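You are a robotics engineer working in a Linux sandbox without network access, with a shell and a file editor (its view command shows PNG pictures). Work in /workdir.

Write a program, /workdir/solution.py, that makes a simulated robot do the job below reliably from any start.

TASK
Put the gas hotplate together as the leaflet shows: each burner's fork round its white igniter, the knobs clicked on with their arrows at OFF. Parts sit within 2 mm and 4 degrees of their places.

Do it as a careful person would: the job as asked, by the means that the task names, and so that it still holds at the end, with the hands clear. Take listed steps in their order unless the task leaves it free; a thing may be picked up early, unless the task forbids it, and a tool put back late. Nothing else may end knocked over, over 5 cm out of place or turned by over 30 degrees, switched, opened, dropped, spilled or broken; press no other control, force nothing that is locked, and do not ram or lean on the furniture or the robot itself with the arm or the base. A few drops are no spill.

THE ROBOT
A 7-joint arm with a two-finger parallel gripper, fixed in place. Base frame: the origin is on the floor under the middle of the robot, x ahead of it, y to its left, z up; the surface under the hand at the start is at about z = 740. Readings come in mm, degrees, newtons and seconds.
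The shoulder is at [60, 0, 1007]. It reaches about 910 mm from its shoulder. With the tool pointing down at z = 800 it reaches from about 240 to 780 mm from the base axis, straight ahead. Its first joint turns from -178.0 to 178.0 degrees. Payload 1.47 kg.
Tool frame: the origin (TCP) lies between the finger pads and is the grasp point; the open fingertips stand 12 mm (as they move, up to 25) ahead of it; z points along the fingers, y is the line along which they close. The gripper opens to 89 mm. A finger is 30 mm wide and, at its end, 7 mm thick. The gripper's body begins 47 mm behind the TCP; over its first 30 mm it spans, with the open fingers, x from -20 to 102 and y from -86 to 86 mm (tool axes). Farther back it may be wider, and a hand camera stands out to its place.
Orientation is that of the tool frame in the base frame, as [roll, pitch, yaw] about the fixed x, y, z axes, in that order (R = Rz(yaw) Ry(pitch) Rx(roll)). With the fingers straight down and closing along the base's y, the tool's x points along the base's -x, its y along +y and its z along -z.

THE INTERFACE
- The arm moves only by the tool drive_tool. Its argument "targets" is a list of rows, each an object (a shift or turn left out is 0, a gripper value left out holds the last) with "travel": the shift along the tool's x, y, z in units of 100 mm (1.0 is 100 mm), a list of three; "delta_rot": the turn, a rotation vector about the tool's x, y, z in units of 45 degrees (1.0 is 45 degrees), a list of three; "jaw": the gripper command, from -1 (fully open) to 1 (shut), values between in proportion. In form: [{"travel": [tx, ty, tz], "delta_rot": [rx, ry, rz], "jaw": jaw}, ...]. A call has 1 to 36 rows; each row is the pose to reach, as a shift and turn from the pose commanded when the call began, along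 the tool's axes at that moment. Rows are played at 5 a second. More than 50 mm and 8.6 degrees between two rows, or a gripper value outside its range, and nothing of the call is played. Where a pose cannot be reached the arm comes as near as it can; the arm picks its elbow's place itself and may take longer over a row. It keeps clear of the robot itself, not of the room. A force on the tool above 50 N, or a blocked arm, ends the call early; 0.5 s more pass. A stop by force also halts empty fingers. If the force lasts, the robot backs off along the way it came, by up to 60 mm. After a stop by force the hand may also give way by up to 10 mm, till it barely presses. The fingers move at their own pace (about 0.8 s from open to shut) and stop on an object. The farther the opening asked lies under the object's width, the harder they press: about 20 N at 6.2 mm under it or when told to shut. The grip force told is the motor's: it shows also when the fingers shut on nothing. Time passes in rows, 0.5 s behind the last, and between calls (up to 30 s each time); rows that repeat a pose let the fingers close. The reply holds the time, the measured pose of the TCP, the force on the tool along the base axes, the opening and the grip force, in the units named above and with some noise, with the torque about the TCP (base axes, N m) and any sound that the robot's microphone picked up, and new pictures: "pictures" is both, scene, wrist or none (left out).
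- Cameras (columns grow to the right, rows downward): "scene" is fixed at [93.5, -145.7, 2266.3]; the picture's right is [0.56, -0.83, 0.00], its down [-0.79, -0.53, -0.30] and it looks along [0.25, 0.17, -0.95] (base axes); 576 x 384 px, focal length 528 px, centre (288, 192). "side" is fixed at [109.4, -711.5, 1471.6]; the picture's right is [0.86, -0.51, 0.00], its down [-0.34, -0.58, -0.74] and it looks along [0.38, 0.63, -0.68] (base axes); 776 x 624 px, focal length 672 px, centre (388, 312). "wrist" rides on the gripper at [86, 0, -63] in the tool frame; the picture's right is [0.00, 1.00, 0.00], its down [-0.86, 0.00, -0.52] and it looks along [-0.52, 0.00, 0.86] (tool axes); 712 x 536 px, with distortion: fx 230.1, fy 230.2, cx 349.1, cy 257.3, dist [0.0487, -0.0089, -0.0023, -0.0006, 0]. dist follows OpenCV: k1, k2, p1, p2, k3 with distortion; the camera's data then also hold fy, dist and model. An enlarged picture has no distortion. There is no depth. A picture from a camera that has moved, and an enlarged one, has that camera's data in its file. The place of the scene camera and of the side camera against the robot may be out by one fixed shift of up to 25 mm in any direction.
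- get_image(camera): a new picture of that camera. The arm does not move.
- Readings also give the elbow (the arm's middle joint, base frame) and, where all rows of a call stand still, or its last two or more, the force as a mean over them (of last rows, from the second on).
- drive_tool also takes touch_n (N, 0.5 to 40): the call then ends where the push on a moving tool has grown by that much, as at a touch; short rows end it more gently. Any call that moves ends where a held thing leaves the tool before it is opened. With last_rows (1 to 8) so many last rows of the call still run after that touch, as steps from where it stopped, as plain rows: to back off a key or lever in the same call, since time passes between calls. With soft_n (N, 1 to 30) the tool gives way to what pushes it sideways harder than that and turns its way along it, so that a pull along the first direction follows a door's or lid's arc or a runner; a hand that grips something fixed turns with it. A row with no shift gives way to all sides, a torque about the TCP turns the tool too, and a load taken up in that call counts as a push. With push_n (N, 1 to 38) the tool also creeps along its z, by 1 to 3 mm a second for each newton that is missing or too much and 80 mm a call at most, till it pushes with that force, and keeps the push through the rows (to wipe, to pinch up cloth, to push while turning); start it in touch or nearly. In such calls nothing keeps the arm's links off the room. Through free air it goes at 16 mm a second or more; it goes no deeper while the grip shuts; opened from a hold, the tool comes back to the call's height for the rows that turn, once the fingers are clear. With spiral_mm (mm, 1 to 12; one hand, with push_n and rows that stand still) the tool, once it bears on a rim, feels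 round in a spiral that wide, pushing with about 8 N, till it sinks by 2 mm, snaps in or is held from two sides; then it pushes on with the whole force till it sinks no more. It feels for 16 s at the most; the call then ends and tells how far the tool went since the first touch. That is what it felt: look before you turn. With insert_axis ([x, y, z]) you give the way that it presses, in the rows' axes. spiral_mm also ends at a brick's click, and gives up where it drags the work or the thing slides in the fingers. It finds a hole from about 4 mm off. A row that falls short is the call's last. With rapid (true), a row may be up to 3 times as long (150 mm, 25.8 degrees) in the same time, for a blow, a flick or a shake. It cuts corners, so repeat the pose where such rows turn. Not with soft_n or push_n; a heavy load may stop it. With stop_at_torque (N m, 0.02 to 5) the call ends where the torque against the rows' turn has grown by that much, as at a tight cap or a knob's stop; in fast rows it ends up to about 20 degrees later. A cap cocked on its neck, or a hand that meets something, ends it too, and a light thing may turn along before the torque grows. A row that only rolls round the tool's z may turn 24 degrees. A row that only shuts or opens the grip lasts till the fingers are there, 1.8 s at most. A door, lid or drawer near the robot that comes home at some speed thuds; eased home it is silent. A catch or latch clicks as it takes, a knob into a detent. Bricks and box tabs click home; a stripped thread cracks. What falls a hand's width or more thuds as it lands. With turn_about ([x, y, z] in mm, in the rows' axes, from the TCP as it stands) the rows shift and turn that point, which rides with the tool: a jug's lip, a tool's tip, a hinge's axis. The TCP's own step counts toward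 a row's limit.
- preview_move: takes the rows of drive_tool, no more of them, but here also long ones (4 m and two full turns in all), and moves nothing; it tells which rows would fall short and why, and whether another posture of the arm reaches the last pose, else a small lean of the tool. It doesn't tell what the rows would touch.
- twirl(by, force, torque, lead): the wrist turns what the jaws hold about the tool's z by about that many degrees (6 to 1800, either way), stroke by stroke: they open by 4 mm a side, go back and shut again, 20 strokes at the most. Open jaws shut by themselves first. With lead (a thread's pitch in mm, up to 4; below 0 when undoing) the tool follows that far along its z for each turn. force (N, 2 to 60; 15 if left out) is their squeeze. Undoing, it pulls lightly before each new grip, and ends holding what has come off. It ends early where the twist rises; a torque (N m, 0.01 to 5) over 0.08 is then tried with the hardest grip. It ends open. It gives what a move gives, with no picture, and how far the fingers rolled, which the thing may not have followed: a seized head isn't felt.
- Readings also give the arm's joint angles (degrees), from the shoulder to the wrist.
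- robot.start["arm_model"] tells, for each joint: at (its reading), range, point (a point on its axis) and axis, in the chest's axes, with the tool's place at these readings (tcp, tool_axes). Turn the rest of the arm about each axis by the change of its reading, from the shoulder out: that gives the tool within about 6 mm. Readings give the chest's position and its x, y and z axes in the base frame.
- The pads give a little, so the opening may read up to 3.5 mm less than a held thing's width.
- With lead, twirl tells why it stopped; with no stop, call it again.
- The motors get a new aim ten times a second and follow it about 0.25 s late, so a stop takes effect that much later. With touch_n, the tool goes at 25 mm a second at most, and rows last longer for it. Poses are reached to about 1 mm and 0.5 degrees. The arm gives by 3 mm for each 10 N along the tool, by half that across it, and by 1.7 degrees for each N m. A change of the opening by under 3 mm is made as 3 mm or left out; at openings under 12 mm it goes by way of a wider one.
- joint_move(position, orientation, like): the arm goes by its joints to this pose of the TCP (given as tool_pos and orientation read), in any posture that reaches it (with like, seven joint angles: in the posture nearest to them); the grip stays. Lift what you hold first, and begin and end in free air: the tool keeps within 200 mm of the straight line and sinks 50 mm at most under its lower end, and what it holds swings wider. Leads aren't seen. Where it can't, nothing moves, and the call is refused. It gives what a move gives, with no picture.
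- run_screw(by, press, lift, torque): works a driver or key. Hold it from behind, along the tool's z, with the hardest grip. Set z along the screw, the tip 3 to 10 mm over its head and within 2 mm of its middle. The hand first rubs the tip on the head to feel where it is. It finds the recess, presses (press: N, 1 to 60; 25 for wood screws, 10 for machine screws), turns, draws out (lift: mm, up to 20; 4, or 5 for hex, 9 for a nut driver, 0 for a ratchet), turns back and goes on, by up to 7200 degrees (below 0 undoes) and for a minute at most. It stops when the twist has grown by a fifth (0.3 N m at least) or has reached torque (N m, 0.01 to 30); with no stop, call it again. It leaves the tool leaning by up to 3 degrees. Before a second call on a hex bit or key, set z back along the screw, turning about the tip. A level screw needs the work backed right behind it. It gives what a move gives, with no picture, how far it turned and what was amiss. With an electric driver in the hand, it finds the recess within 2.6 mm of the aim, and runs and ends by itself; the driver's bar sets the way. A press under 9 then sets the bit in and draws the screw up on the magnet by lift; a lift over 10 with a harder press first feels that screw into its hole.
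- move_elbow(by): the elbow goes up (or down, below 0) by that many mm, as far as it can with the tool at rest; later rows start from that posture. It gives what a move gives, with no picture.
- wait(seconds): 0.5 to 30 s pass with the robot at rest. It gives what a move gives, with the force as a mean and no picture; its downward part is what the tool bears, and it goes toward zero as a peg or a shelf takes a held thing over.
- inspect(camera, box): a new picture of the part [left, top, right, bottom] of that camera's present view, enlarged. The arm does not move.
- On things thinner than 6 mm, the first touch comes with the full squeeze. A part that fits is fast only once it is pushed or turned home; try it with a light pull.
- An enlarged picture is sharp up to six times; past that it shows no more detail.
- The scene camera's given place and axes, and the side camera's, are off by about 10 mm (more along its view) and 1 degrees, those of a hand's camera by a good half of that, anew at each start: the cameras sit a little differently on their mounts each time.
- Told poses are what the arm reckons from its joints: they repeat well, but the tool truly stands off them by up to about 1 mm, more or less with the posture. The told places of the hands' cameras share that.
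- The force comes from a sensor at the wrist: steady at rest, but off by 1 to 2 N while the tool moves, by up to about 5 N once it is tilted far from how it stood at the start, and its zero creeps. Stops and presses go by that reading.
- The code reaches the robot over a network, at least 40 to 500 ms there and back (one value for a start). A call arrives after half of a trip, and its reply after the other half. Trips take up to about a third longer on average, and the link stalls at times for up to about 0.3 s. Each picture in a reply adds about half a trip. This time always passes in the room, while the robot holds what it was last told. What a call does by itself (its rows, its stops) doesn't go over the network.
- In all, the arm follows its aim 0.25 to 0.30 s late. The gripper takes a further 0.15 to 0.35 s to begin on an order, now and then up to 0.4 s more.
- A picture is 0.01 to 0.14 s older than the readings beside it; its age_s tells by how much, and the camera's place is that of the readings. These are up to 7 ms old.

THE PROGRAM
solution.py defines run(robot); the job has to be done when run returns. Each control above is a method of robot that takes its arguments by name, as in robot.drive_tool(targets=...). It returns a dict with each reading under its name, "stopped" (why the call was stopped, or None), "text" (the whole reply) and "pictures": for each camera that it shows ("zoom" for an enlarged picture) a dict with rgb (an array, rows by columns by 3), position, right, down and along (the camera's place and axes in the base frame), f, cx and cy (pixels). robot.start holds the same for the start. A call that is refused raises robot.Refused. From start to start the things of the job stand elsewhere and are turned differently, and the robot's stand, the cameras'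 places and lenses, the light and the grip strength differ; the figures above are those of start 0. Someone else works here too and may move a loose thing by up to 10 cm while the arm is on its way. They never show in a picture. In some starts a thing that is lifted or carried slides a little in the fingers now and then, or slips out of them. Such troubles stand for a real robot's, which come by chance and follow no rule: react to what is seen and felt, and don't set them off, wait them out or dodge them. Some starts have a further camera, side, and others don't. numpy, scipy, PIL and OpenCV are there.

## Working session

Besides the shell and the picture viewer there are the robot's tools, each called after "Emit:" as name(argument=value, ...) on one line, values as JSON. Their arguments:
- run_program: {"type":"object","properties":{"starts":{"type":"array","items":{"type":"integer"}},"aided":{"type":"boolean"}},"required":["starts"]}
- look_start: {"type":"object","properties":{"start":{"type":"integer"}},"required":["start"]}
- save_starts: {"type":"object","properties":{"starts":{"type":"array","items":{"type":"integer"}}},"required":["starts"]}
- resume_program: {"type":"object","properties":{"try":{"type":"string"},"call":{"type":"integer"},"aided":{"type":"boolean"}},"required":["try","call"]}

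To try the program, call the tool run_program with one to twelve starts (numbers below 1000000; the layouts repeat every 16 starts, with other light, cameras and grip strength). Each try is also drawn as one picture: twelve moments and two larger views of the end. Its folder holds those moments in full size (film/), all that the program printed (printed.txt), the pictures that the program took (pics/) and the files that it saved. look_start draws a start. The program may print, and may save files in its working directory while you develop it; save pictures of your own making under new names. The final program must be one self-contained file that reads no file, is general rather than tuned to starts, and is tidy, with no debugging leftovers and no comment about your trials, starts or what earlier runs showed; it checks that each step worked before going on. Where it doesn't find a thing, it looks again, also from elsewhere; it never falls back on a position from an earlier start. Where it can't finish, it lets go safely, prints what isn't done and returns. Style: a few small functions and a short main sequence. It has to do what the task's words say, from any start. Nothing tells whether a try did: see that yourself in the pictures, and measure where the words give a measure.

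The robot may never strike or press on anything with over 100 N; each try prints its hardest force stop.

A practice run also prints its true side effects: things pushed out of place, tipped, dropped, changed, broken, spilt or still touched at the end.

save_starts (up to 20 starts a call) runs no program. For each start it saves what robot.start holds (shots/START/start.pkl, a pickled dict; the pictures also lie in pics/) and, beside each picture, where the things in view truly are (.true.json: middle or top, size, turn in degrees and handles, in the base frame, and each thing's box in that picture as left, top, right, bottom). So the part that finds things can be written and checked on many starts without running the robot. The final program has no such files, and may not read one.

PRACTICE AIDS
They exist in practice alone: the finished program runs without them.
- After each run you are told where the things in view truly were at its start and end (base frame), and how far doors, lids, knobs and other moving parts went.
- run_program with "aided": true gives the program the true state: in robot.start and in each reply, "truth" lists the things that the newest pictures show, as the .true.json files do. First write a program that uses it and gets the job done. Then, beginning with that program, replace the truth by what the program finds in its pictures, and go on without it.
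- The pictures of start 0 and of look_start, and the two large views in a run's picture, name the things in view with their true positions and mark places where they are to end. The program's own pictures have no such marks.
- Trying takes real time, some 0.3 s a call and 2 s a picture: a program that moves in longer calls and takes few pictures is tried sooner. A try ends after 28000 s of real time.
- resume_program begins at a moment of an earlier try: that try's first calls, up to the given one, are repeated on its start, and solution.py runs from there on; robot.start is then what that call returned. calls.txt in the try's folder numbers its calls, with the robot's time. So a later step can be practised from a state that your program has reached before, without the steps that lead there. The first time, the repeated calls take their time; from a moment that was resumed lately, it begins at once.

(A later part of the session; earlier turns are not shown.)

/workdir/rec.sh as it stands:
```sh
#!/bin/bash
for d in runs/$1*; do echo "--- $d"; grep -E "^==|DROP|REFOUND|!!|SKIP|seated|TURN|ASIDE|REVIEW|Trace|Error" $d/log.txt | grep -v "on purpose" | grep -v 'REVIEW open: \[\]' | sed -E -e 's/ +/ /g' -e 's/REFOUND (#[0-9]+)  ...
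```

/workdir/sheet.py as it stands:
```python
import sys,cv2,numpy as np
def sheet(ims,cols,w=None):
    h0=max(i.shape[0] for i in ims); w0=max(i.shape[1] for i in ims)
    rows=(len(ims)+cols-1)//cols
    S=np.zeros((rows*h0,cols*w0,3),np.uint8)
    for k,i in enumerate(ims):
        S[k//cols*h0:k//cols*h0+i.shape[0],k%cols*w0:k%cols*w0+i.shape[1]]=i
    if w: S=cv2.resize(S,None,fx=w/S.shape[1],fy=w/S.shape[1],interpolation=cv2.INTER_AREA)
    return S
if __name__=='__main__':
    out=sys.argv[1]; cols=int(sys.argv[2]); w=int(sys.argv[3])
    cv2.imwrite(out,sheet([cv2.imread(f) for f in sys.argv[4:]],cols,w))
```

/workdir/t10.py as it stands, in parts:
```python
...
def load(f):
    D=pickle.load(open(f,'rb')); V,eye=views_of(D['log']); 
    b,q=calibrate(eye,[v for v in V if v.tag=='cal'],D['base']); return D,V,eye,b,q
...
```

Emit:
run_program(starts=[212,213,214,215,216,217,218,219,220,221,222,223], aided=true)

```text
start 212: the program ran to its end; ended at 889 s after 426 calls; force stops 0; side effects: none; picture: runs/022_start212/film.png
truly, at the start (base frame, mm): hotplate base middle [440.0, 85.0, 789.0], turned -91.0 degrees; large drip ring middle [378.0, 445.0, 747.0], turned -77.0 degrees; large burner body middle [695.0, 252.0, 756.0], turned -65.0 degrees; large flame ring middle [701.0, 114.0, 748.0], turned -87.0 degrees; black ring cap middle [720.0, -60.0, 747.0], turned 88.0 degrees; inner flame crown middle [422.0, 663.0, 750.0], turned 89.0 degrees; inner burner disc middle [393.0, 590.0, 747.0], turned -91.0 degrees; large grate middle [672.0, 486.0, 774.0], turned -133.0 degrees; small drip ring middle [364.0, -250.0, 747.0], turned -108.0 degrees; small burner body middle [722.0, -280.0, 755.0], turned -34.0 degrees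; small flame ring middle [804.0, -185.0, 748.0], turned -61.0 degrees; small burner disc middle [710.0, -411.0, 747.0], turned -5.0 degrees; small grate middle [558.0, -265.0, 774.0], turned -97.0 degrees; red gas knob middle [350.0, -390.0, 754.0], turned -178.0 degrees; red gas knob middle [377.0, -516.0, 754.0], turned 49.0 degrees; red gas knob middle [456.0, -444.0, 754.0], turned -26.0 degrees
truly, at the end (base frame, mm): hotplate base middle [440.0, 85.0, 789.0], turned -91.0 degrees; large drip ring middle [468.0, 194.0, 807.0], turned -97.0 degrees; large burner body middle [462.0, 194.0, 822.0], turned -90.0 degrees; large flame ring middle [468.0, 194.0, 834.0], turned -75.0 degrees; black ring cap middle [468.0, 194.0, 843.0], turned 118.0 degrees; inner flame crown middle [468.0, 195.0, 836.0], turned 49.0 degrees; inner burner disc middle [468.0, 196.0, 847.0], turned -118.0 degrees; large grate middle [468.0, 194.0, 834.0], turned 179.0 degrees; small drip ring middle [466.0, -41.0, 807.0], turned -69.0 degrees; small burner body middle [460.0, -41.0, 821.0], turned -90.0 degrees; small flame ring middle [466.0, -41.0, 834.0], turned -91.0 degrees; small burner disc middle [466.0, -41.0, 843.0], turned -12.0 degrees; small grate middle [466.0, -40.0, 834.0], turned -91.0 degrees; red gas knob middle [317.0, 146.0, 817.0], turned -90.0 degrees; red gas knob middle [318.0, 246.0, 817.0], turned -91.0 degrees; red gas knob middle [315.0, -39.0, 817.0], turned -91.0 degrees
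Trying again: the arm did not get to its goal: stopped in row 7: the held thing left the tool; the commanded pose is now the measured one
Trying again: the arm did not get to its goal: stopped in row 4: the held thing left the tool; the commanded pose is now the measured one
Trying again: the arm did not get to its goal: stopped in row 7: the held thing left the tool; the commanded pose is now the measured one
The hotplate is put together.

start 213: the program ran to its end; ended at 621 s after 307 calls; force stops 0; side effects: none; picture: runs/022_start213/film.png
truly, at the start (base frame, mm): hotplate base middle [418.0, 79.0, 789.0], turned -92.0 degrees; large drip ring middle [365.0, 453.0, 747.0], turned 178.0 degrees; large burner body middle [699.0, 203.0, 756.0], turned -169.0 degrees; large flame ring middle [696.0, 52.0, 748.0], turned -100.0 degrees; black ring cap middle [718.0, -73.0, 747.0], turned -179.0 degrees; inner flame crown middle [451.0, 594.0, 750.0], turned 125.0 degrees; inner burner disc middle [328.0, 622.0, 747.0], turned -24.0 degrees; large grate middle [630.0, 487.0, 774.0], turned 118.0 degrees; small drip ring middle [382.0, -284.0, 747.0], turned -22.0 degrees; small burner body middle [847.0, -240.0, 755.0], turned 153.0 degrees; small flame ring middle [771.0, -371.0, 748.0], turned 70.0 degrees; small burner disc middle [638.0, -205.0, 747.0], turned 98.0 degrees; small grate middle [602.0, -396.0, 774.0], turned 57.0 degrees; red gas knob middle [309.0, -459.0, 754.0], turned 91.0 degrees; red gas knob middle [421.0, -513.0, 754.0], turned -165.0 degrees; red gas knob middle [372.0, -428.0, 754.0], turned 56.0 degrees
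truly, at the end (base frame, mm): hotplate base middle [418.0, 79.0, 789.0], turned -92.0 degrees; large drip ring middle [448.0, 188.0, 807.0], turned 146.0 degrees; large burner body middle [443.0, 189.0, 822.0], turned -92.0 degrees; large flame ring middle [449.0, 189.0, 834.0], turned -81.0 degrees; black ring cap middle [450.0, 188.0, 843.0], turned -150.0 degrees; inner flame crown middle [449.0, 189.0, 836.0], turned 91.0 degrees; inner burner disc middle [449.0, 189.0, 847.0], turned -66.0 degrees; large grate middle [450.0, 189.0, 834.0], turned 88.0 degrees; small drip ring middle [443.0, -46.0, 807.0], turned 6.0 degrees; small burner body middle [437.0, -46.0, 821.0], turned -92.0 degrees; small flame ring middle [443.0, -46.0, 834.0], turned 128.0 degrees; small burner disc middle [444.0, -45.0, 843.0], turned 107.0 degrees; small grate middle [444.0, -47.0, 834.0], turned 88.0 degrees; red gas knob middle [291.0, -42.0, 817.0], turned -92.0 degrees; red gas knob middle [296.0, 142.0, 817.0], turned -91.0 degrees; red gas knob middle [299.0, 242.0, 817.0], turned -92.0 degrees
Trying again: the large grate is not where it should be
The hotplate is put together.

start 214: the program ran to its end; ended at 729 s after 368 calls; force stops 0; side effects: none; picture: runs/022_start214/film.png
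truly, at the start (base frame, mm): hotplate base middle [425.0, 22.0, 789.0], turned -88.0 degrees; large drip ring middle [360.0, 376.0, 747.0], turned -91.0 degrees; large burner body middle [724.0, 208.0, 756.0], turned 118.0 degrees; large flame ring middle [669.0, 71.0, 748.0], turned -91.0 degrees; black ring cap middle [725.0, -76.0, 747.0], turned -125.0 degrees; inner flame crown middle [535.0, 560.0, 750.0], turned 15.0 degrees; inner burner disc middle [384.0, 575.0, 747.0], turned 157.0 degrees; large grate middle [634.0, 406.0, 774.0], turned -175.0 degrees; small drip ring middle [328.0, -322.0, 747.0], turned -102.0 degrees; small burner body middle [677.0, -252.0, 755.0], turned -111.0 degrees; small flame ring middle [458.0, -306.0, 748.0], turned -13.0 degrees; small burner disc middle [823.0, -329.0, 747.0], turned -126.0 degrees; small grate middle [614.0, -469.0, 774.0], turned -1.0 degrees; red gas knob middle [364.0, -458.0, 754.0], turned -37.0 degrees; red gas knob middle [385.0, -525.0, 754.0], turned -46.0 degrees; red gas knob middle [451.0, -439.0, 754.0], turned -115.0 degrees
truly, at the end (base frame, mm): hotplate base middle [425.0, 22.0, 789.0], turned -88.0 degrees; large drip ring middle [449.0, 132.0, 807.0], turned -119.0 degrees; large burner body middle [443.0, 133.0, 822.0], turned -89.0 degrees; large flame ring middle [449.0, 134.0, 834.0], turned -82.0 degrees; black ring cap middle [448.0, 133.0, 843.0], turned -105.0 degrees; inner flame crown middle [449.0, 134.0, 836.0], turned -9.0 degrees; inner burner disc middle [449.0, 133.0, 847.0], turned 116.0 degrees; large grate middle [450.0, 133.0, 834.0], turned -179.0 degrees; small drip ring middle [456.0, -101.0, 807.0], turned -72.0 degrees; small burner body middle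 [450.0, -102.0, 821.0], turned -89.0 degrees; small flame ring middle [457.0, -102.0, 834.0], turned 9.0 degrees; small burner disc middle [456.0, -102.0, 843.0], turned -165.0 degrees; small grate middle [457.0, -102.0, 834.0], turned 2.0 degrees; red gas knob middle [305.0, -106.0, 817.0], turned -89.0 degrees; red gas knob middle [300.0, 79.0, 817.0], turned -88.0 degrees; red gas knob middle [297.0, 179.0, 817.0], turned -89.0 degrees
Trying again: the arm did not get to its goal: stopped in row 14: the held thing left the tool; the commanded pose is now the measured one
Trying again: the arm did not get to its goal: stopped in row 8: the held thing left the tool; the commanded pose is now the measured one
The hotplate is put together.

start 215: the program ran to its end; ended at 918 s after 411 calls; force stops 0; side effects: none; picture: runs/022_start215/film.png
truly, at the start (base frame, mm): hotplate base middle [445.0, 70.0, 789.0], turned -90.0 degrees; large drip ring middle [387.0, 418.0, 747.0], turned -88.0 degrees; large burner body middle [719.0, 216.0, 756.0], turned -72.0 degrees; large flame ring middle [715.0, 71.0, 748.0], turned -176.0 degrees; black ring cap middle [745.0, -53.0, 747.0], turned -86.0 degrees; inner flame crown middle [323.0, 631.0, 750.0], turned 63.0 degrees; inner burner disc middle [437.0, 578.0, 747.0], turned -140.0 degrees; large grate middle [679.0, 541.0, 774.0], turned 68.0 degrees; small drip ring middle [360.0, -275.0, 747.0], turned -1.0 degrees; small burner body middle [712.0, -168.0, 755.0], turned 96.0 degrees; small flame ring middle [856.0, -231.0, 748.0], turned -48.0 degrees; small burner disc middle [720.0, -312.0, 747.0], turned 151.0 degrees; small grate middle [562.0, -332.0, 774.0], turned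 -84.0 degrees; red gas knob middle [436.0, -524.0, 754.0], turned 40.0 degrees; red gas knob middle [351.0, -467.0, 754.0], turned 25.0 degrees; red gas knob middle [498.0, -508.0, 754.0], turned -31.0 degrees
truly, at the end (base frame, mm): hotplate base middle [445.0, 70.0, 789.0], turned -90.0 degrees; large drip ring middle [473.0, 180.0, 807.0], turned -118.0 degrees; large burner body middle [466.0, 180.0, 822.0], turned -89.0 degrees; large flame ring middle [473.0, 180.0, 834.0], turned -153.0 degrees; black ring cap middle [473.0, 180.0, 843.0], turned -75.0 degrees; inner flame crown middle [473.0, 180.0, 836.0], turned 12.0 degrees; inner burner disc middle [474.0, 180.0, 847.0], turned 180.0 degrees; large grate middle [473.0, 180.0, 834.0], turned 0.0 degrees; small drip ring middle [472.0, -55.0, 807.0], turned 28.0 degrees; small burner body middle [467.0, -55.0, 821.0], turned -90.0 degrees; small flame ring middle [473.0, -55.0, 834.0], turned 11.0 degrees; small burner disc middle [474.0, -55.0, 843.0], turned 170.0 degrees; small grate middle [474.0, -55.0, 834.0], turned -90.0 degrees; red gas knob middle [322.0, -55.0, 817.0], turned -90.0 degrees; red gas knob middle [322.0, 230.0, 817.0], turned -90.0 degrees; red gas knob middle [322.0, 130.0, 817.0], turned -90.0 degrees
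Trying again: the arm did not get to its goal: stopped in row 4: the held thing left the tool; the commanded pose is now the measured one
Trying again: the arm did not get to its goal: stopped in row 10: the held thing left the tool; the commanded pose is now the measured one
The hotplate is put together.

start 216: the program ran to its end; ended at 601 s after 290 calls; force stops 0; side effects: none; picture: runs/022_start216/film.png
truly, at the start (base frame, mm): hotplate base middle [421.0, 23.0, 789.0], turned -92.0 degrees; large drip ring middle [400.0, 424.0, 747.0], turned 22.0 degrees; large burner body middle [735.0, 213.0, 756.0], turned -81.0 degrees; large flame ring middle [678.0, 77.0, 748.0], turned -96.0 degrees; black ring cap middle [748.0, -57.0, 747.0], turned -95.0 degrees; inner flame crown middle [375.0, 588.0, 750.0], turned 161.0 degrees; inner burner disc middle [298.0, 590.0, 747.0], turned 171.0 degrees; large grate middle [657.0, 398.0, 774.0], turned 96.0 degrees; small drip ring middle [375.0, -317.0, 747.0], turned -1.0 degrees; small burner body middle [677.0, -210.0, 755.0], turned -113.0 degrees; small flame ring middle [829.0, -216.0, 748.0], turned 140.0 degrees; small burner disc middle [725.0, -314.0, 747.0], turned -113.0 degrees; small grate middle [582.0, -483.0, 774.0], turned -90.0 degrees; red gas knob middle [349.0, -471.0, 754.0], turned 179.0 degrees; red gas knob middle [460.0, -527.0, 754.0], turned -159.0 degrees; red gas knob middle [499.0, -352.0, 754.0], turned 18.0 degrees
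truly, at the end (base frame, mm): hotplate base middle [421.0, 23.0, 789.0], turned -92.0 degrees; large drip ring middle [452.0, 131.0, 807.0], turned -8.0 degrees; large burner body middle [447.0, 132.0, 822.0], turned -91.0 degrees; large flame ring middle [452.0, 132.0, 834.0], turned -79.0 degrees; black ring cap middle [452.0, 132.0, 843.0], turned -86.0 degrees; inner flame crown middle [453.0, 131.0, 836.0], turned 118.0 degrees; inner burner disc middle [452.0, 132.0, 847.0], turned 118.0 degrees; large grate middle [451.0, 132.0, 834.0], turned 88.0 degrees; small drip ring middle [446.0, -103.0, 807.0], turned 26.0 degrees; small burner body middle [440.0, -103.0, 821.0], turned -92.0 degrees; small flame ring middle [446.0, -104.0, 834.0], turned 108.0 degrees; small burner disc middle [447.0, -103.0, 843.0], turned -84.0 degrees; small grate middle [446.0, -103.0, 834.0], turned -92.0 degrees; red gas knob middle [300.0, 86.0, 817.0], turned -92.0 degrees; red gas knob middle [303.0, 186.0, 817.0], turned -92.0 degrees; red gas knob middle [294.0, -98.0, 817.0], turned -92.0 degrees
The hotplate is put together.

start 217: the program ran to its end; ended at 608 s after 281 calls; force stops 0; side effects: none; picture: runs/022_start217/film.png
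truly, at the start (base frame, mm): hotplate base middle [445.0, 70.0, 789.0], turned -90.0 degrees; large drip ring middle [352.0, 416.0, 747.0], turned -82.0 degrees; large burner body middle [720.0, 271.0, 756.0], turned -15.0 degrees; large flame ring middle [690.0, 126.0, 748.0], turned -82.0 degrees; black ring cap middle [709.0, -16.0, 747.0], turned -151.0 degrees; inner flame crown middle [440.0, 592.0, 750.0], turned -121.0 degrees; inner burner disc middle [340.0, 660.0, 747.0], turned -62.0 degrees; large grate middle [734.0, 475.0, 774.0], turned -98.0 degrees; small drip ring middle [342.0, -268.0, 747.0], turned -82.0 degrees; small burner body middle [746.0, -226.0, 755.0], turned 145.0 degrees; small flame ring middle [853.0, -227.0, 748.0], turned -143.0 degrees; small burner disc middle [691.0, -417.0, 747.0], turned -90.0 degrees; small grate middle [542.0, -275.0, 774.0], turned -87.0 degrees; red gas knob middle [385.0, -390.0, 754.0], turned -90.0 degrees; red gas knob middle [323.0, -495.0, 754.0], turned 162.0 degrees; red gas knob middle [420.0, -513.0, 754.0], turned 130.0 degrees
truly, at the end (base frame, mm): hotplate base middle [445.0, 70.0, 789.0], turned -90.0 degrees; large drip ring middle [473.0, 179.0, 807.0], turned -111.0 degrees; large burner body middle [467.0, 180.0, 822.0], turned -91.0 degrees; large flame ring middle [473.0, 181.0, 834.0], turned -74.0 degrees; black ring cap middle [474.0, 180.0, 843.0], turned -121.0 degrees; inner flame crown middle [474.0, 179.0, 836.0], turned -164.0 degrees; inner burner disc middle [474.0, 179.0, 847.0], turned -111.0 degrees; large grate middle [473.0, 180.0, 834.0], turned -180.0 degrees; small drip ring middle [473.0, -54.0, 807.0], turned -52.0 degrees; small burner body middle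 [467.0, -55.0, 821.0], turned -93.0 degrees; small flame ring middle [474.0, -55.0, 834.0], turned 166.0 degrees; small burner disc middle [473.0, -55.0, 843.0], turned -50.0 degrees; small grate middle [474.0, -55.0, 834.0], turned -90.0 degrees; red gas knob middle [322.0, 230.0, 817.0], turned -90.0 degrees; red gas knob middle [322.0, 130.0, 817.0], turned -90.0 degrees; red gas knob middle [322.0, -55.0, 817.0], turned -90.0 degrees
The hotplate is put together.

start 218: the program ran to its end; ended at 1138 s after 451 calls; force stops 0; side effects: none; picture: runs/022_start218/film.png
truly, at the start (base frame, mm): hotplate base middle [446.0, 70.0, 789.0], turned -90.0 degrees; large drip ring middle [362.0, 451.0, 747.0], turned 104.0 degrees; large burner body middle [721.0, 264.0, 756.0], turned -51.0 degrees; large flame ring middle [711.0, 101.0, 748.0], turned -86.0 degrees; black ring cap middle [698.0, -45.0, 747.0], turned -80.0 degrees; inner flame crown middle [415.0, 654.0, 750.0], turned -40.0 degrees; inner burner disc middle [523.0, 340.0, 747.0], turned 57.0 degrees; large grate middle [698.0, 489.0, 774.0], turned 18.0 degrees; small drip ring middle [352.0, -270.0, 747.0], turned -89.0 degrees; small burner body middle [684.0, -166.0, 755.0], turned -34.0 degrees; small flame ring middle [755.0, -268.0, 748.0], turned 80.0 degrees; small burner disc middle [796.0, -414.0, 747.0], turned -62.0 degrees; small grate middle [561.0, -343.0, 774.0], turned 126.0 degrees; red gas knob middle [311.0, -458.0, 754.0], turned -2.0 degrees; red gas knob middle [285.0, -402.0, 754.0], turned 132.0 degrees; red gas knob middle [405.0, -509.0, 754.0], turned -133.0 degrees
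truly, at the end (base frame, mm): hotplate base middle [445.0, 70.0, 789.0], turned -90.0 degrees; large drip ring middle [472.0, 180.0, 807.0], turned -12.0 degrees; large burner body middle [467.0, 180.0, 822.0], turned -91.0 degrees; large flame ring middle [472.0, 180.0, 834.0], turned -66.0 degrees; black ring cap middle [472.0, 180.0, 843.0], turned -50.0 degrees; inner flame crown middle [473.0, 180.0, 836.0], turned -60.0 degrees; inner burner disc middle [474.0, 179.0, 847.0], turned -13.0 degrees; large grate middle [472.0, 180.0, 834.0], turned 0.0 degrees; small drip ring middle [474.0, -55.0, 807.0], turned -60.0 degrees; small burner body middle [466.0, -55.0, 821.0], turned -89.0 degrees; small flame ring middle [472.0, -55.0, 834.0], turned 71.0 degrees; small burner disc middle [473.0, -55.0, 843.0], turned -83.0 degrees; small grate middle [473.0, -55.0, 834.0], turned -180.0 degrees; red gas knob middle [322.0, -55.0, 817.0], turned -90.0 degrees; red gas knob middle [322.0, 130.0, 817.0], turned -90.0 degrees; red gas knob middle [322.0, 230.0, 817.0], turned -90.0 degrees
Trying again: the arm did not get to its goal: stopped in row 5: the held thing left the tool; the commanded pose is now the measured one
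Trying again: the arm did not get to its goal: stopped in row 7: the held thing left the tool; the commanded pose is now the measured one
The hotplate is put together.

start 219: the program ran to its end; ended at 646 s after 311 calls; force stops 0; side effects: none; picture: runs/022_start219/film.png
truly, at the start (base frame, mm): hotplate base middle [446.0, -30.0, 789.0], turned -90.0 degrees; large drip ring middle [310.0, 346.0, 747.0], turned -86.0 degrees; large burner body middle [719.0, 179.0, 756.0], turned -78.0 degrees; large flame ring middle [699.0, 33.0, 748.0], turned -84.0 degrees; black ring cap middle [693.0, -134.0, 747.0], turned -111.0 degrees; inner flame crown middle [300.0, 489.0, 750.0], turned -115.0 degrees; inner burner disc middle [523.0, 254.0, 747.0], turned 71.0 degrees; large grate middle [587.0, 426.0, 774.0], turned 10.0 degrees; small drip ring middle [357.0, -378.0, 747.0], turned -72.0 degrees; small burner body middle [696.0, -261.0, 755.0], turned -95.0 degrees; small flame ring middle [799.0, -424.0, 748.0], turned 83.0 degrees; small burner disc middle [710.0, -396.0, 747.0], turned 162.0 degrees; small grate middle [547.0, -374.0, 774.0], turned 90.0 degrees; red gas knob middle [374.0, -516.0, 754.0], turned 95.0 degrees; red gas knob middle [525.0, -497.0, 754.0], turned 22.0 degrees; red gas knob middle [437.0, -567.0, 754.0], turned -127.0 degrees
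truly, at the end (base frame, mm): hotplate base middle [446.0, -30.0, 789.0], turned -90.0 degrees; large drip ring middle [473.0, 80.0, 807.0], turned -127.0 degrees; large burner body middle [468.0, 80.0, 822.0], turned -91.0 degrees; large flame ring middle [473.0, 81.0, 834.0], turned -74.0 degrees; black ring cap middle [473.0, 81.0, 843.0], turned -81.0 degrees; inner flame crown middle [474.0, 80.0, 836.0], turned -165.0 degrees; inner burner disc middle [474.0, 80.0, 847.0], turned 12.0 degrees; large grate middle [474.0, 81.0, 834.0], turned 0.0 degrees; small drip ring middle [473.0, -155.0, 807.0], turned -42.0 degrees; small burner body middle [467.0, -155.0, 821.0], turned -90.0 degrees; small flame ring middle [474.0, -155.0, 834.0], turned 84.0 degrees; small burner disc middle [474.0, -155.0, 843.0], turned 151.0 degrees; small grate middle [473.0, -155.0, 834.0], turned 90.0 degrees; red gas knob middle [322.0, 30.0, 817.0], turned -90.0 degrees; red gas knob middle [322.0, -155.0, 817.0], turned -90.0 degrees; red gas knob middle [322.0, 130.0, 817.0], turned -90.0 degrees
Trying again: the fingers did not close on the small burner body
The hotplate is put together.

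start 220: the program ran to its end; ended at 764 s after 378 calls; force stops 0; side effects: none; picture: runs/022_start220/film.png
truly, at the start (base frame, mm): hotplate base middle [428.0, 57.0, 789.0], turned -87.0 degrees; large drip ring middle [391.0, 428.0, 747.0], turned -70.0 degrees; large burner body middle [693.0, 252.0, 756.0], turned -90.0 degrees; large flame ring middle [692.0, 108.0, 748.0], turned -172.0 degrees; black ring cap middle [673.0, -19.0, 747.0], turned -91.0 degrees; inner flame crown middle [407.0, 588.0, 750.0], turned -172.0 degrees; inner burner disc middle [338.0, 591.0, 747.0], turned -149.0 degrees; large grate middle [680.0, 478.0, 774.0], turned 21.0 degrees; small drip ring middle [392.0, -266.0, 747.0], turned 1.0 degrees; small burner body middle [723.0, -134.0, 755.0], turned 76.0 degrees; small flame ring middle [618.0, -480.0, 748.0], turned 97.0 degrees; small burner disc middle [822.0, -283.0, 747.0], turned 119.0 degrees; small grate middle [625.0, -292.0, 774.0], turned -96.0 degrees; red gas knob middle [276.0, -507.0, 754.0], turned -20.0 degrees; red gas knob middle [354.0, -427.0, 754.0], turned -75.0 degrees; red gas knob middle [431.0, -443.0, 754.0], turned 28.0 degrees
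truly, at the end (base frame, mm): hotplate base middle [428.0, 57.0, 789.0], turned -87.0 degrees; large drip ring middle [449.0, 168.0, 807.0], turned -96.0 degrees; large burner body middle [443.0, 168.0, 822.0], turned -87.0 degrees; large flame ring middle [449.0, 168.0, 834.0], turned -148.0 degrees; black ring cap middle [449.0, 169.0, 843.0], turned -52.0 degrees; inner flame crown middle [449.0, 168.0, 836.0], turned 151.0 degrees; inner burner disc middle [449.0, 169.0, 847.0], turned 175.0 degrees; large grate middle [449.0, 169.0, 834.0], turned 4.0 degrees; small drip ring middle [463.0, -66.0, 807.0], turned 34.0 degrees; small burner body middle [457.0, -66.0, 821.0], turned -87.0 degrees; small flame ring middle [463.0, -66.0, 834.0], turned 149.0 degrees; small burner disc middle [463.0, -66.0, 843.0], turned 73.0 degrees; small grate middle [463.0, -66.0, 834.0], turned -87.0 degrees; red gas knob middle [312.0, -75.0, 817.0], turned -87.0 degrees; red gas knob middle [295.0, 209.0, 817.0], turned -87.0 degrees; red gas knob middle [301.0, 110.0, 817.0], turned -87.0 degrees
Trying again: the fingers did not close on the black ring cap
Trying again: the arm did not get to its goal: stopped in row 5: the held thing left the tool; the commanded pose is now the measured one
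The hotplate is put together.

start 221: the program ran to its end; ended at 725 s after 324 calls; force stops 0; side effects: none; picture: runs/022_start221/film.png
truly, at the start (base frame, mm): hotplate base middle [473.0, 37.0, 789.0], turned -90.0 degrees; large drip ring middle [454.0, 384.0, 747.0], turned -98.0 degrees; large burner body middle [742.0, 205.0, 756.0], turned -53.0 degrees; large flame ring middle [738.0, 67.0, 748.0], turned -91.0 degrees; black ring cap middle [785.0, -59.0, 747.0], turned 75.0 degrees; inner flame crown middle [313.0, 327.0, 750.0], turned 144.0 degrees; inner burner disc middle [485.0, 543.0, 747.0], turned 45.0 degrees; large grate middle [706.0, 505.0, 774.0], turned -74.0 degrees; small drip ring middle [394.0, -338.0, 747.0], turned -91.0 degrees; small burner body middle [748.0, -177.0, 755.0], turned 83.0 degrees; small flame ring middle [767.0, -264.0, 748.0], turned 2.0 degrees; small burner disc middle [807.0, -403.0, 747.0], turned -60.0 degrees; small grate middle [595.0, -370.0, 774.0], turned -106.0 degrees; red gas knob middle [305.0, -516.0, 754.0], turned 64.0 degrees; red gas knob middle [416.0, -478.0, 754.0], turned 83.0 degrees; red gas knob middle [430.0, -565.0, 754.0], turned -167.0 degrees
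truly, at the end (base frame, mm): hotplate base middle [473.0, 37.0, 789.0], turned -90.0 degrees; large drip ring middle [500.0, 146.0, 807.0], turned -118.0 degrees; large burner body middle [494.0, 146.0, 822.0], turned -90.0 degrees; large flame ring middle [500.0, 147.0, 834.0], turned -92.0 degrees; black ring cap middle [500.0, 146.0, 843.0], turned 174.0 degrees; inner flame crown middle [500.0, 147.0, 836.0], turned 109.0 degrees; inner burner disc middle [500.0, 148.0, 847.0], turned 13.0 degrees; large grate middle [501.0, 146.0, 834.0], turned -90.0 degrees; small drip ring middle [500.0, -88.0, 807.0], turned -58.0 degrees; small burner body middle [494.0, -89.0, 821.0], turned -90.0 degrees; small flame ring middle [501.0, -88.0, 834.0], turned 32.0 degrees; small burner disc middle [500.0, -88.0, 843.0], turned -9.0 degrees; small grate middle [500.0, -89.0, 834.0], turned -90.0 degrees; red gas knob middle [349.0, -88.0, 817.0], turned -90.0 degrees; red gas knob middle [350.0, 197.0, 817.0], turned -90.0 degrees; red gas knob middle [349.0, 97.0, 817.0], turned -91.0 degrees
Trying again: the arm did not get to its goal: stopped in row 6: the held thing left the tool; the commanded pose is now the measured one
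The hotplate is put together.

start 222: the program ran to its end; ended at 1349 s after 663 calls; force stops 0; side effects: none; picture: runs/022_start222/film.png
truly, at the start (base frame, mm): hotplate base middle [433.0, 69.0, 789.0], turned -89.0 degrees; large drip ring middle [400.0, 447.0, 747.0], turned -99.0 degrees; large burner body middle [743.0, 239.0, 756.0], turned 92.0 degrees; large flame ring middle [675.0, 114.0, 748.0], turned -97.0 degrees; black ring cap middle [731.0, -9.0, 747.0], turned -88.0 degrees; inner flame crown middle [418.0, 669.0, 750.0], turned 144.0 degrees; inner burner disc middle [381.0, 599.0, 747.0], turned 136.0 degrees; large grate middle [666.0, 524.0, 774.0], turned -167.0 degrees; small drip ring middle [482.0, -473.0, 747.0], turned -179.0 degrees; small burner body middle [709.0, -233.0, 755.0], turned 100.0 degrees; small flame ring middle [718.0, -134.0, 748.0], turned -48.0 degrees; small burner disc middle [641.0, -463.0, 747.0], turned 89.0 degrees; small grate middle [560.0, -301.0, 774.0], turned -92.0 degrees; red gas knob middle [289.0, -485.0, 754.0], turned 12.0 degrees; red gas knob middle [370.0, -297.0, 754.0], turned 77.0 degrees; red gas knob middle [437.0, -323.0, 754.0], turned -113.0 degrees
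truly, at the end (base frame, mm): hotplate base middle [433.0, 69.0, 789.0], turned -89.0 degrees; large drip ring middle [459.0, 179.0, 807.0], turned -129.0 degrees; large burner body middle [453.0, 180.0, 822.0], turned -90.0 degrees; large flame ring middle [458.0, 180.0, 834.0], turned -88.0 degrees; black ring cap middle [458.0, 180.0, 843.0], turned -57.0 degrees; inner flame crown middle [459.0, 179.0, 836.0], turned -89.0 degrees; inner burner disc middle [460.0, 179.0, 847.0], turned 96.0 degrees; large grate middle [459.0, 180.0, 834.0], turned -179.0 degrees; small drip ring middle [462.0, -55.0, 807.0], turned -150.0 degrees; small burner body middle [457.0, -55.0, 821.0], turned -90.0 degrees; small flame ring middle [462.0, -55.0, 834.0], turned -48.0 degrees; small burner disc middle [463.0, -55.0, 843.0], turned 140.0 degrees; small grate middle [463.0, -55.0, 834.0], turned -89.0 degrees; red gas knob middle [312.0, -58.0, 817.0], turned -89.0 degrees; red gas knob middle [307.0, 227.0, 817.0], turned -89.0 degrees; red gas knob middle [309.0, 127.0, 817.0], turned -89.0 degrees
Trying again: the fingers met something on their way to the small burner body
Trying again: the arm did not get to its goal: stopped in row 14: the held thing left the tool; the commanded pose is now the measured one
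Trying again: the arm did not get to its goal: stopped in row 7: the held thing left the tool; the commanded pose is now the measured one
Trying again: the fingers met something on their way to the large flame ring
Trying again: the inner flame crown does not go on to its seat
The hotplate is put together.

start 223: the program ran to its end; ended at 660 s after 281 calls; force stops 0; side effects: none; picture: runs/022_start223/film.png
truly, at the start (base frame, mm): hotplate base middle [433.0, 81.0, 789.0], turned -90.0 degrees; large drip ring middle [357.0, 452.0, 747.0], turned -83.0 degrees; large burner body middle [710.0, 271.0, 756.0], turned -79.0 degrees; large flame ring middle [672.0, 119.0, 748.0], turned -92.0 degrees; black ring cap middle [748.0, -15.0, 747.0], turned 158.0 degrees; inner flame crown middle [303.0, 616.0, 750.0], turned -149.0 degrees; inner burner disc middle [443.0, 611.0, 747.0], turned -108.0 degrees; large grate middle [599.0, 454.0, 774.0], turned -90.0 degrees; small drip ring middle [350.0, -244.0, 747.0], turned -11.0 degrees; small burner body middle [709.0, -193.0, 755.0], turned -7.0 degrees; small flame ring middle [753.0, -386.0, 748.0], turned -107.0 degrees; small burner disc middle [813.0, -264.0, 747.0], turned -155.0 degrees; small grate middle [542.0, -278.0, 774.0], turned -97.0 degrees; red gas knob middle [335.0, -385.0, 754.0], turned 2.0 degrees; red gas knob middle [418.0, -452.0, 754.0], turned 24.0 degrees; red gas knob middle [478.0, -426.0, 754.0], turned 156.0 degrees
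truly, at the end (base frame, mm): hotplate base middle [433.0, 81.0, 789.0], turned -90.0 degrees; large drip ring middle [460.0, 192.0, 807.0], turned -123.0 degrees; large burner body middle [454.0, 192.0, 822.0], turned -90.0 degrees; large flame ring middle [460.0, 192.0, 834.0], turned -81.0 degrees; black ring cap middle [460.0, 192.0, 843.0], turned 168.0 degrees; inner flame crown middle [460.0, 191.0, 836.0], turned 170.0 degrees; inner burner disc middle [461.0, 191.0, 847.0], turned -138.0 degrees; large grate middle [461.0, 192.0, 834.0], turned -90.0 degrees; small drip ring middle [461.0, -43.0, 807.0], turned 20.0 degrees; small burner body middle [454.0, -43.0, 821.0], turned -91.0 degrees; small flame ring middle [461.0, -43.0, 834.0], turned -58.0 degrees; small burner disc middle [462.0, -43.0, 843.0], turned -174.0 degrees; small grate middle [461.0, -43.0, 834.0], turned -90.0 degrees; red gas knob middle [309.0, 141.0, 817.0], turned -90.0 degrees; red gas knob middle [309.0, -44.0, 817.0], turned -90.0 degrees; red gas knob middle [309.0, 241.0, 817.0], turned -90.0 degrees
The hotplate is put together.
```

```bash
cd /workdir; cp -r src src_v21; ./rec.sh 022 700; export OMP_NUM_THREADS=1 OPENBLAS_NUM_THREADS=1; cat t34.py; python t34.py 022
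```

```text
--- runs/022_start212

 inner flame crown!! travel @ 7 slip F#49(428,625,740) [ 0.6 -0.1 0.5] tilt 0/0 R[inner flame crown] OK
 large flame ring!! travel @ 4 slip F#85(704,111,740) [-0.5 -0.3 0.5] tilt 0/0 R[large flame ring] OK
 inner burner disc!! travel @ 7 slip F#113(394,543,740) [-0.6 0.1 -0. ] tilt 0/0 R[inner burner disc] OK
--- runs/022_start213

 large grate!! best_fit is not where it should be F#66(724,502,740) [0.3 0.2 0.6] tilt 0/0 R[large grate] OK
--- runs/022_start214

 inner flame crown!! travel @ 14 slip F#43(484,330,740) [-0.4 -0.2 0.6] tilt 0/0 R[inner flame crown] OK
 small burner disc OK R[inner burner disc]
 red gas knob!! travel @ 8 slip F#111(346,-380,740) [-0.2 -0.4 -0.3] tilt 0/0 R[red gas knob] OK
--- runs/022_start215

 large flame ring BAD [ 1.7 0.6 -0.3 -0.6 -2.5 0. ] OK
 large grate!! travel @ 4 slip F#71(588,443,740) [-0.2 0.8 0.3] tilt 0/0 R[large grate] OK
 red gas knob!! travel @ 10 slip F#122(401,-389,740) [ 1.3 -0.1 0.1] tilt 0/0 R[red gas knob] OK
--- runs/022_start216

 small burner disc OK R[inner burner disc]
--- runs/022_start217

 large flame ring BAD [ 1.2 -0.9 -0.2 0.8 1.6 0. ] OK
--- runs/022_start218

 large drip ring!! lift_clear @ 5 slip F#33(365,447,754) [0.6 0.2 0.2] tilt 180/0 R[large drip ring] T 30 roll 6 A tool 80 roll 90 part lean 70 drop 8 F#57(305,438,740) [0.2 0.4 0.2] tilt 0/0 R[large drip ring] OK
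 large burner body!! travel @ 7 slip F#83(665,242,740) [-0.3 -0.6 -0.2] tilt 0/0 R[large drip ring, large burner body]
 inner flame crown BAD [ 1.6 0.1 0.1 -0. 0.2 -0. ] OK
 small flame ring BAD [ 1.3 -1. 0.7 -0.9 -2.4 0. ] OK
--- runs/022_start219

 small burner body!! pick_up the fingers did not close on body F#40(684,-309,740) [-0.5 -0.1 0.2] tilt 0/0 R[small burner body] OK
--- runs/022_start220

 black ring cap!! pick_up the fingers did not close on cap F#55(654,-87,740) [-0.1 -0.4 0.1] tilt 0/0 R[black ring cap] OK
 small burner disc OK R[inner burner disc]
 large grate!! lift_clear @ 5 slip F#97(601,451,740) [ 0.5 -0.7 -0.1] tilt 0/0 R[large grate] OK
--- runs/022_start221

 inner flame crown!! travel @ 6 slip F#43(304,334,740) [ 0.2 -0.8 1.1] tilt 0/0 R[inner flame crown] OK
--- runs/022_start222

 small burner body!! pick_up the fingers met something on their way to body F#40(758,-230,740) [ 0. -0.3 0.3] tilt 0/0 R[large drip ring, small burner body]
 large drip ring BAD [ 1.4 -0.6 0.6 -0.1 -0.1 0. ] OK
 inner flame crown!! travel @ 14 slip F#67(453,416,740) [ 0.6 -0.4 1.3] tilt 0/0 R[inner flame crown] OK
 inner burner disc!! travel @ 7 slip F#103(388,575,740) [ 0.3 -0.3 0.8] tilt 0/0 R[large flame ring, inner burner disc]
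 large flame ring BAD [ 2. -0.8 3.4 -1.3 -9.9 0.1]!! pick_up the fingers met something on their way to ring F#129(459,176,829) [-0.1 -0.1 0.7] tilt 11/11 R[inner flame crown, large flame ring, inner burner disc] A tool 1 roll 29 part lean 1 drop -0
 inner flame crown!! carry_to does not go on to its seat A tool 16 roll 64 part lean 0 drop -0 F#154(334,468,740) [ 0.2 -0.1 1.3] tilt 0/0!! best_fit is not where it should be R[large burner body, inner flame crown, large flame ring, inner burner disc]
 large burner body F#174(493,176,807) [ 0. -0.1 0.9] tilt 0/0 R[large drip ring, large burner body, inner flame crown, large flame ring, inner burner disc]
 large flame ring F#207(702,181,740) [ 0.4 -0.7 1.3] tilt 0/0 R[large flame ring, inner burner disc] OK
--- runs/022_start223

# bias of measurements and placings, in the camera's direction
from dev import *
import collections
H={'drip':7,'large burner body':15.6,'small burner body':14.5,'crown':10.5,'flame ring':8.5,'disc':7,'cap':7,'grate':33.8,'knob':13.6}
def cen(p,P): return apply(P,[(0,-6.05*('body' in p.name),[b for a,b in H.items() if a in p.name][0])])[0]
Q=collections.defaultdict(list); B=[]; ALL=[]
for d in sorted(sum([glob.glob(f'runs/{r}_*') for r in sys.argv[1:]],[])):
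    V=load_run(d[5:]); base=V[-1].base
    hp=[t for v in V[:11] for t in v.log['truth'] or [] if 'hotplate' in t['name']]
    if not hp: continue
    B.append(apply(inv(base),[hp[0]['centre']])[0]); ALL.append((d,base,hp[0]['centre']))
B=np.array(B); mid=B.mean(0); print('hotplate middle in its frame',mid,'sd',B.std(0))
for d,base,c in ALL:
    V=load_run(d[5:]); off=c-apply(base,[mid])[0]; off[2]=0
    for v in V:
        f=v.fit
        if not f or v.part is None or v.tag not in('measure','put_on','advance','','review','measure_load'): continue
        kind='load' if v.tag=='measure_load' else 'review' if v.tag=='review' else 'seat' if f['spread'][2] in(1.5,2.5) else None
        if not kind: continue
        p=[q for q in PARTS.values() if len(q.shape)==f['n'] and (kind=='review' or q is v.part)]
        if not p: continue
        p=min(p,key=lambda q:norm(apply(base,[q.seat])[0]-f['pose'][:3,3])); t=true_of(v,p.name,f['pose'][:3,3])
        if t is None or t['tilt']>4: continue
        seat=min((base@frame(*q.seat) for q in leaflet_parts() if q.name==p.name),key=lambda s:norm(s[:3,3]-f['pose'][:3,3]))
        x=unit(v.tool[:3,0]*(1,1,0)); R=np.array([x,np.cross(UP,x),UP]); tc=t['centre']-off
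        e=R@(cen(p,f['pose'])-tc); pl=R@(tc-cen(p,seat))
        if norm(e)<4 and (kind=='load' or norm(pl)<4): Q[p.name,kind].append(np.r_[e,pl[:2]])
for k in sorted(Q,key=lambda k:(k[1],list(PARTS).index(k[0]))):
    q=np.array(Q[k]); print('%-18s %-6s n%2d meas-true'%(*k,len(q)),q.mean(0)[:3].round(1),'sd',q.std(0)[:2].round(1),*(('true-seat',q.mean(0)[3:].round(1),'sd',q.std(0)[3:].round(1),'max %.1f'%norm(q[:,3:],axis=1).max()) if k[1]!='load' else ()))
hotplate middle in its frame [109.87 -27.5  -11.37] sd [0.46 0.63 0.26]
large drip ring    load   n21 meas-true [ 0.9 -0.1  0.6] sd [0.6 0.9]
small drip ring    load   n24 meas-true [ 0.3 -0.5  0.5] sd [0.6 0.6]
large burner body  load   n13 meas-true [-0.2 -0.2  0.8] sd [0.5 0.5]
small burner body  load   n12 meas-true [-0.1  0.2  0.8] sd [0.5 0.6]
inner flame crown  load   n15 meas-true [-0.1 -0.3  0.3] sd [0.6 0.4]
large flame ring   load   n14 meas-true [ 0.3 -0.2  0.5] sd [0.7 0.7]
small flame ring   load   n12 meas-true [ 0.1 -0.2  0.3] sd [0.4 0.5]
inner burner disc  load   n12 meas-true [-0.4 -0.2 -0.4] sd [0.7 0.3]
black ring cap     load   n12 meas-true [ 0.1 -0.1  0.1] sd [0.8 0.7]
small burner disc  load   n12 meas-true [-0.2 -0.3 -0.1] sd [0.6 0.6]
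large grate        load   n13 meas-true [ 0.1 -0.3  0.2] sd [0.5 0.4]
small grate        load   n26 meas-true [ 0.2 -0.   0.2] sd [0.6 0.5]
red gas knob       load   n36 meas-true [ 0.3 -0.1  0.7] sd [0.7 0.4]
large drip ring    review n47 meas-true [0.1 0.2 0.6] sd [0.5 0.5] true-seat [-0.2 -0.1] sd [0.5 0.6] max 1.3
small drip ring    review n47 meas-true [ 0.3 -0.1  0.7] sd [0.5 0.4] true-seat [-0.1  0.4] sd [0.5 0.5] max 1.3
large burner body  review n 8 meas-true [ 0.1 -0.1  0.6] sd [0.5 0.3] true-seat [-0.   0.2] sd [0.6 0.5] max 1.2
small burner body  review n 5 meas-true [-0.2 -0.   0.1] sd [0.3 0.5] true-seat [0.1 0. ] sd [0.3 0.7] max 1.0
inner flame crown  review n 4 meas-true [ 0.1 -0.5 -0.1] sd [0.6 0.1] true-seat [0.1 0.6] sd [0.4 0. ] max 0.8
large flame ring   review n 3 meas-true [ 0.1 -0.7 -0.9] sd [0.5 0.2] true-seat [-0.1 -0. ] sd [0.5 0.5] max 0.9
small flame ring   review n 7 meas-true [ 0.3 -0.8 -0.4] sd [0.2 0.6] true-seat [-0.4  0.4] sd [0.2 0.5] max 0.8
inner burner disc  review n33 meas-true [-0.4 -0.2 -0.2] sd [0.6 0.5] true-seat [ 0.5 -0. ] sd [0.5 1. ] max 2.6
black ring cap     review n32 meas-true [ 0.1 -0.3  0.3] sd [0.7 0.5] true-seat [-0.   0.2] sd [0.8 0.7] max 1.5
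small burner disc  review n32 meas-true [-0.2 -0.3 -0.2] sd [0.6 0.4] true-seat [0.6 0.4] sd [0.8 0.7] max 2.6
large grate        review n14 meas-true [-0.  -0.2  0.1] sd [0.5 0.4] true-seat [0.4 0.2] sd [0.8 0.5] max 1.8
small grate        review n14 meas-true [-0.  -0.2  0.2] sd [0.7 0.3] true-seat [0.6 0.2] sd [0.8 0.4] max 1.9
red gas knob       review n40 meas-true [ 0.  -0.2  0.2] sd [0.6 0.4] true-seat [0.1 0.1] sd [0.5 0.4] max 1.2
large drip ring    seat   n16 meas-true [ 0.4 -0.2  0.8] sd [0.5 0.8] true-seat [-0.3  0. ] sd [0.5 0.7] max 1.3
small drip ring    seat   n12 meas-true [ 0.2 -0.3  0.7] sd [0.5 0.6] true-seat [-0.1  0.4] sd [0.5 0.6] max 1.3
large burner body  seat   n13 meas-true [-0.1 -0.   0.6] sd [0.4 0.4] true-seat [ 0.1 -0.1] sd [0.4 0.5] max 1.2
small burner body  seat   n12 meas-true [-0.5  0.1  0.2] sd [0.4 0.4] true-seat [ 0.2 -0.2] sd [0.5 0.6] max 1.2
inner flame crown  seat   n14 meas-true [ 0.1 -0.3 -0.1] sd [0.7 0.4] true-seat [0.3 0.1] sd [0.8 0.6] max 1.6
large flame ring   seat   n15 meas-true [ 0.3 -0.4  0.2] sd [0.6 0.9] true-seat [0.2 0.3] sd [0.8 0.6] max 1.5
small flame ring   seat   n13 meas-true [-0.  -0.4  0.1] sd [0.7 0.6] true-seat [0.3 0.2] sd [0.8 0.5] max 1.7
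inner burner disc  seat   n15 meas-true [-0.1 -0.3 -0.1] sd [0.5 0.4] true-seat [0.4 0.2] sd [0.6 0.4] max 1.5
black ring cap     seat   n12 meas-true [ 0.3 -0.2  0.3] sd [0.6 0.5] true-seat [-0.1  0.1] sd [0.8 0.7] max 1.5
small burner disc  seat   n12 meas-true [-0.1 -0.2  0.1] sd [0.5 0.5] true-seat [0.5 0.4] sd [0.7 0.8] max 2.6
large grate        seat   n12 meas-true [ 0.1 -0.2  0.2] sd [0.5 0.4] true-seat [0.2 0.3] sd [0.7 0.6] max 1.8
small grate        seat   n12 meas-true [ 0.1 -0.3  0.2] sd [0.6 0.5] true-seat [0.5 0.2] sd [0.8 0.4] max 1.9
red gas knob       seat   n36 meas-true [ 0.2 -0.2  0.1] sd [0.6 0.3] true-seat [-0.   0.2] sd [0.5 0.3] max 1.2
```

```bash
cd /workdir; export OMP_NUM_THREADS=1 OPENBLAS_NUM_THREADS=1; cat > t41.py <<'E'
from dev import *
for d in sorted(sum([glob.glob(f'runs/{r}_*') for r in sys.argv[1:]],[])):
    L=pickle.load(open(d+'/log.pkl','rb')); out=[]; last=None
    for n,v in enumerate(L):
        for t in v['truth'] or []:
            if t['name']=='inner burner disc' and abs(t['centre'][2]-847)<2:
                seat=v['base'][:3,3]
                if t['centre']!=last: out.append('#%d %s/%s %s'%(n,v['part'][:9],v['tag'][:9],(np.array(t['centre'])-seat)[:2].round(1)))
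                last=t['centre']
    print(d[-3:],' | '.join(out))
E
python t41.py 022; grep -A32 "== black ring cap" runs/022_start214/log.txt | cut -c1-230 | head -40
```

```text
212 #121 inner bur/put_on [0.  1.1] | #124 black rin/put_on [0.  2.1]
213 #38 inner bur/put_on [-0.1  0.7]
214 #59 inner bur/put_on [ 0.3 -0.2] | #62 black rin/put_on [-0.7  1.8] | #72 inner bur/put_on [ 0.3 -0.2]
215 #40 inner bur/put_on [ 0.6 -0.8] | #87 large gra/measure_l [-0.8 -0.4] | #88 large gra/measure_l [ 0.2 -0.4]
216 #39 inner bur/put_on [0.1 0.1] | #42 black rin/put_on [ 2.1 -1.9] | #52 inner bur/put_on [1.1 0.1]
217 #40 inner bur/put_on [0.4 0. ] | #43 black rin/put_on [ 0.4 -1. ]
218 #112 inner bur/put_on [1.2 0.8] | #115 black rin/put_on [ 1.2 -0.2]
219 #60 inner bur/put_on [ 0.7 -0.2]
220 #38 inner bur/put_on [0.4 0.7] | #63 black rin/put_on [ 1.4 -1.3] | #73 inner bur/put_on [0.4 0.7]
221 #59 inner bur/put_on [-0.5  1. ] | #62 black rin/put_on [-0.5  2. ]
222 #218 inner bur/put_on [-0.   0.6] | #221 black rin/put_on [ 1.  -0.4]
223 #38 inner bur/put_on [0.7 0.7] | #41 black rin/put_on [ 0.7 -0.3]
== black ring cap
  plan tilt 0 roll 0 -> -1 cost 0 {'lifted': True}
   . travel 19  29 ok [713.6, -115.8, 832.0] e [ 0.8  0.8 -0.6] F [-0.7, 0.4, 0.5] w 28.9 G 0.1 J [-8 47 -3 71  2 62 -2]   t 343.8
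  fit measure  #60 q0.84 s3 d[ 4.9  0.8 -0.2 -0.  -0.   0. ] ERR [-0.1  0.8 -0. ] tilt 0/0 [724.9 -75.2 740. ]
   . pick_up 2  None ok [718.9, -115.2, 797.6] e [1.1 0.6 1.1] F [-0.7, 0.6, 0.8] w 28.9 G 0.3 J [-8 50 -3 70  3 59 -1]   t 345.2
   . pick_up 9 {'touch_n': 5} None ok [718.7, -115.3, 772.5] e [0.9 0.5 0. ] F [-0.7, 0.3, 0.5] w 28.9 G 0.0 J [-8 53 -3 71  3 57 -1]   t 347.7
   . pick_up 3  0 ok [718.6, -115.4, 772.7] e [0.6 0.3 0.2] F [-1.5, 0.0, 0.7] w 18.8 G 28.1 J [-8 52 -3 71  3 57 -1]   t 349.3
   . travel 19  None ok [457.1, 93.6, 903.9] e [-0.7  0.  -0.5] F [-0.5, 0.2, -2.2] w 18.8 G 27.8 J [  6  -7   7 136   1  51   1]   t 353.8
  fit measure_load  #61 q0.77 s4 d[ 0.6 -0.5 -0.3 -0.1  0.1  0. ] ERR [ 0.5 -0.2  0.4] tilt 0/0 [448.5 133.8 871.4]
   . carry_to 2  None ok [457.1, 93.2, 889.4] e [-0.2  0.3 -0.7] F [-0.5, 0.4, -1.8] w 18.8 G 27.9 J [  6  -6   7 137   1  49   1]   t 355.2
   . carry_to 13 {'touch_n': 4} None NO [456.9, 92.4, 868.4] e [-0.4 -0.5  3.3] F [-0.7, 0.6, -2.1] w 18.8 G 27.7 J [  6  -4   7 138   0  45   1] @ 13 TOUCH  t 358.4
  down [-0.5 -0.4 -0.7 -0.1 -0.2  0. ]
   . let_go 3  22.8 ok [457.2, 92.6, 868.9] e [0.3 0.2 0.5] F [-0.6, 0.1, 0.5] w 22.4 G 0.0 J [  6  -4   7 138   0  45   1]   t 359.8
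   . let_go 7  None ok [457.3, 92.8, 929.4] e [0.4 0.3 1. ] F [-0.4, 0.4, 0.4] w 22.4 G 0.0 J [  6  -9   7 134   1  56   0]   t 361.8
  fit put_on  #62 q0.74 s2 d[-0.2 -0.5 -0.3  0.1 -0.   0. ] ERR [ 0.7 -0.4  0.3] tilt 0/0 [448.7 132.6 836.3]
  seated True [-0.2 -0.5 -0.3  0.1 -0.  -0. ]
== small burner disc
  plan tilt 38 roll 13 -> -34 cost 42 {'lifted': True}
   . travel 25  68 ok [809.9, -324.3, 829.2] e [ 0.3  0.6 -1.2] F [-2.8, 0.1, 2.3] w 68.0 G 0.0 J [-26  61   2  62  20  21 -32]   t 368.5
  fit measure  #63 q0.89 s3 d[ 7.4 -3.  -0.1  0.  -0.   0. ] ERR [0.4 0.  0. ] tilt 0/0 [ 823.4 -329.   740. ]
   . pick_up 2  None ok [817.1, -326.7, 793.1] e [ 0.1  1.1 -1.3] F [-3.1, 0.1, 2.2] w 68.0 G 0.1 J [-25  67   2  56  20  21 -31]   t 370.1
   . pick_up 8 {'touch_n': 5} None ok [817.3, -327.5, 769.6] e [ 0.3  0.3 -0.8] F [-2.9, 0.0, 2.2] w 68.0 G 0.0 J [-25  70   3  54  20  20 -32]   t 372.3
   . pick_up 3  0 ok [817.3, -327.5, 770.1] e [ 0.2  0.2 -0.1] F [-2.9, 0.2, 2.2] w 58.0 G 27.5 J [-25  70   3  55  20  20 -32]   t 373.9
   . travel 22  None ok [451.4, -96.8, 890.1] e [-0.7 -0.1  0.3] F [-0.9, 1.9, 0.8] w 58.0 G 28.0 J [ 108   46 -100  159   56   16   10]   t 378.9
  fit measure_load  #64 q0.79 s4 d[ 0.  -0.3 -0.2  0.5  0.3  0. ] ERR [-0.5 -0.4  0.2] tilt 0/0 [ 455.5 -101.3  860.2]
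   . carry_to 2  None ok [451.9, -97.7, 875.5] e [-0.1 -0.8 -0.2] F [-0.8, 1.7, 0.8] w 58.0 G 28.0 J [105  45 -95 158  56  13  10]   t 380.3
   . carry_to 7 {'touch_n': 4} None NO [452.7, -96.9, 866.0] e [0.7 0.  3.3] F [-0.9, 1.7, 2.6] w 58.0 G 27.7 J [103  43 -92 158  58  10  10] @ 7 TOUCH  t 382.4
  down [ 0.5  0.5 -0.7  0.1 -0.1 -0.1]
   . let_go 3  65.0 ok [451.9, -97.6, 866.1] e [-0.8 -0.7  0.1] F [-0.9, 1.8, 2.4] w 64.8 G 0.0 J [103  43 -92 158  58  10  10]   t 384.0
   . let_go 7  None ok [452.1, -96.8, 925.7] e [-1.  -0.2 -0.3] F [-0.8, 1.8, 2.5] w 64.8 G 0.0 J [ 111   53 -108  157   51   26   11]   t 386.0
  fit put_on  #65 q0.82 s2 d[-0.2 -0.3 -0.9  0.7  0.1  0. ] ERR [-0.4  0.2 -0.2] tilt 1/0 [ 455.7 -101.8  835.8]
  seated True [-0.2 -0.3 -0.9  0.7  0.1  0. ]
   . travel 20  89 ok [424.1, 124.4, 938.0] e [-1.1 -0.3  0.3] F [-0.7, 0.3, 0.9] w 88.7 G 0.0 J [ 124   40 -115  134   39   70  -32]   t 391.6
```

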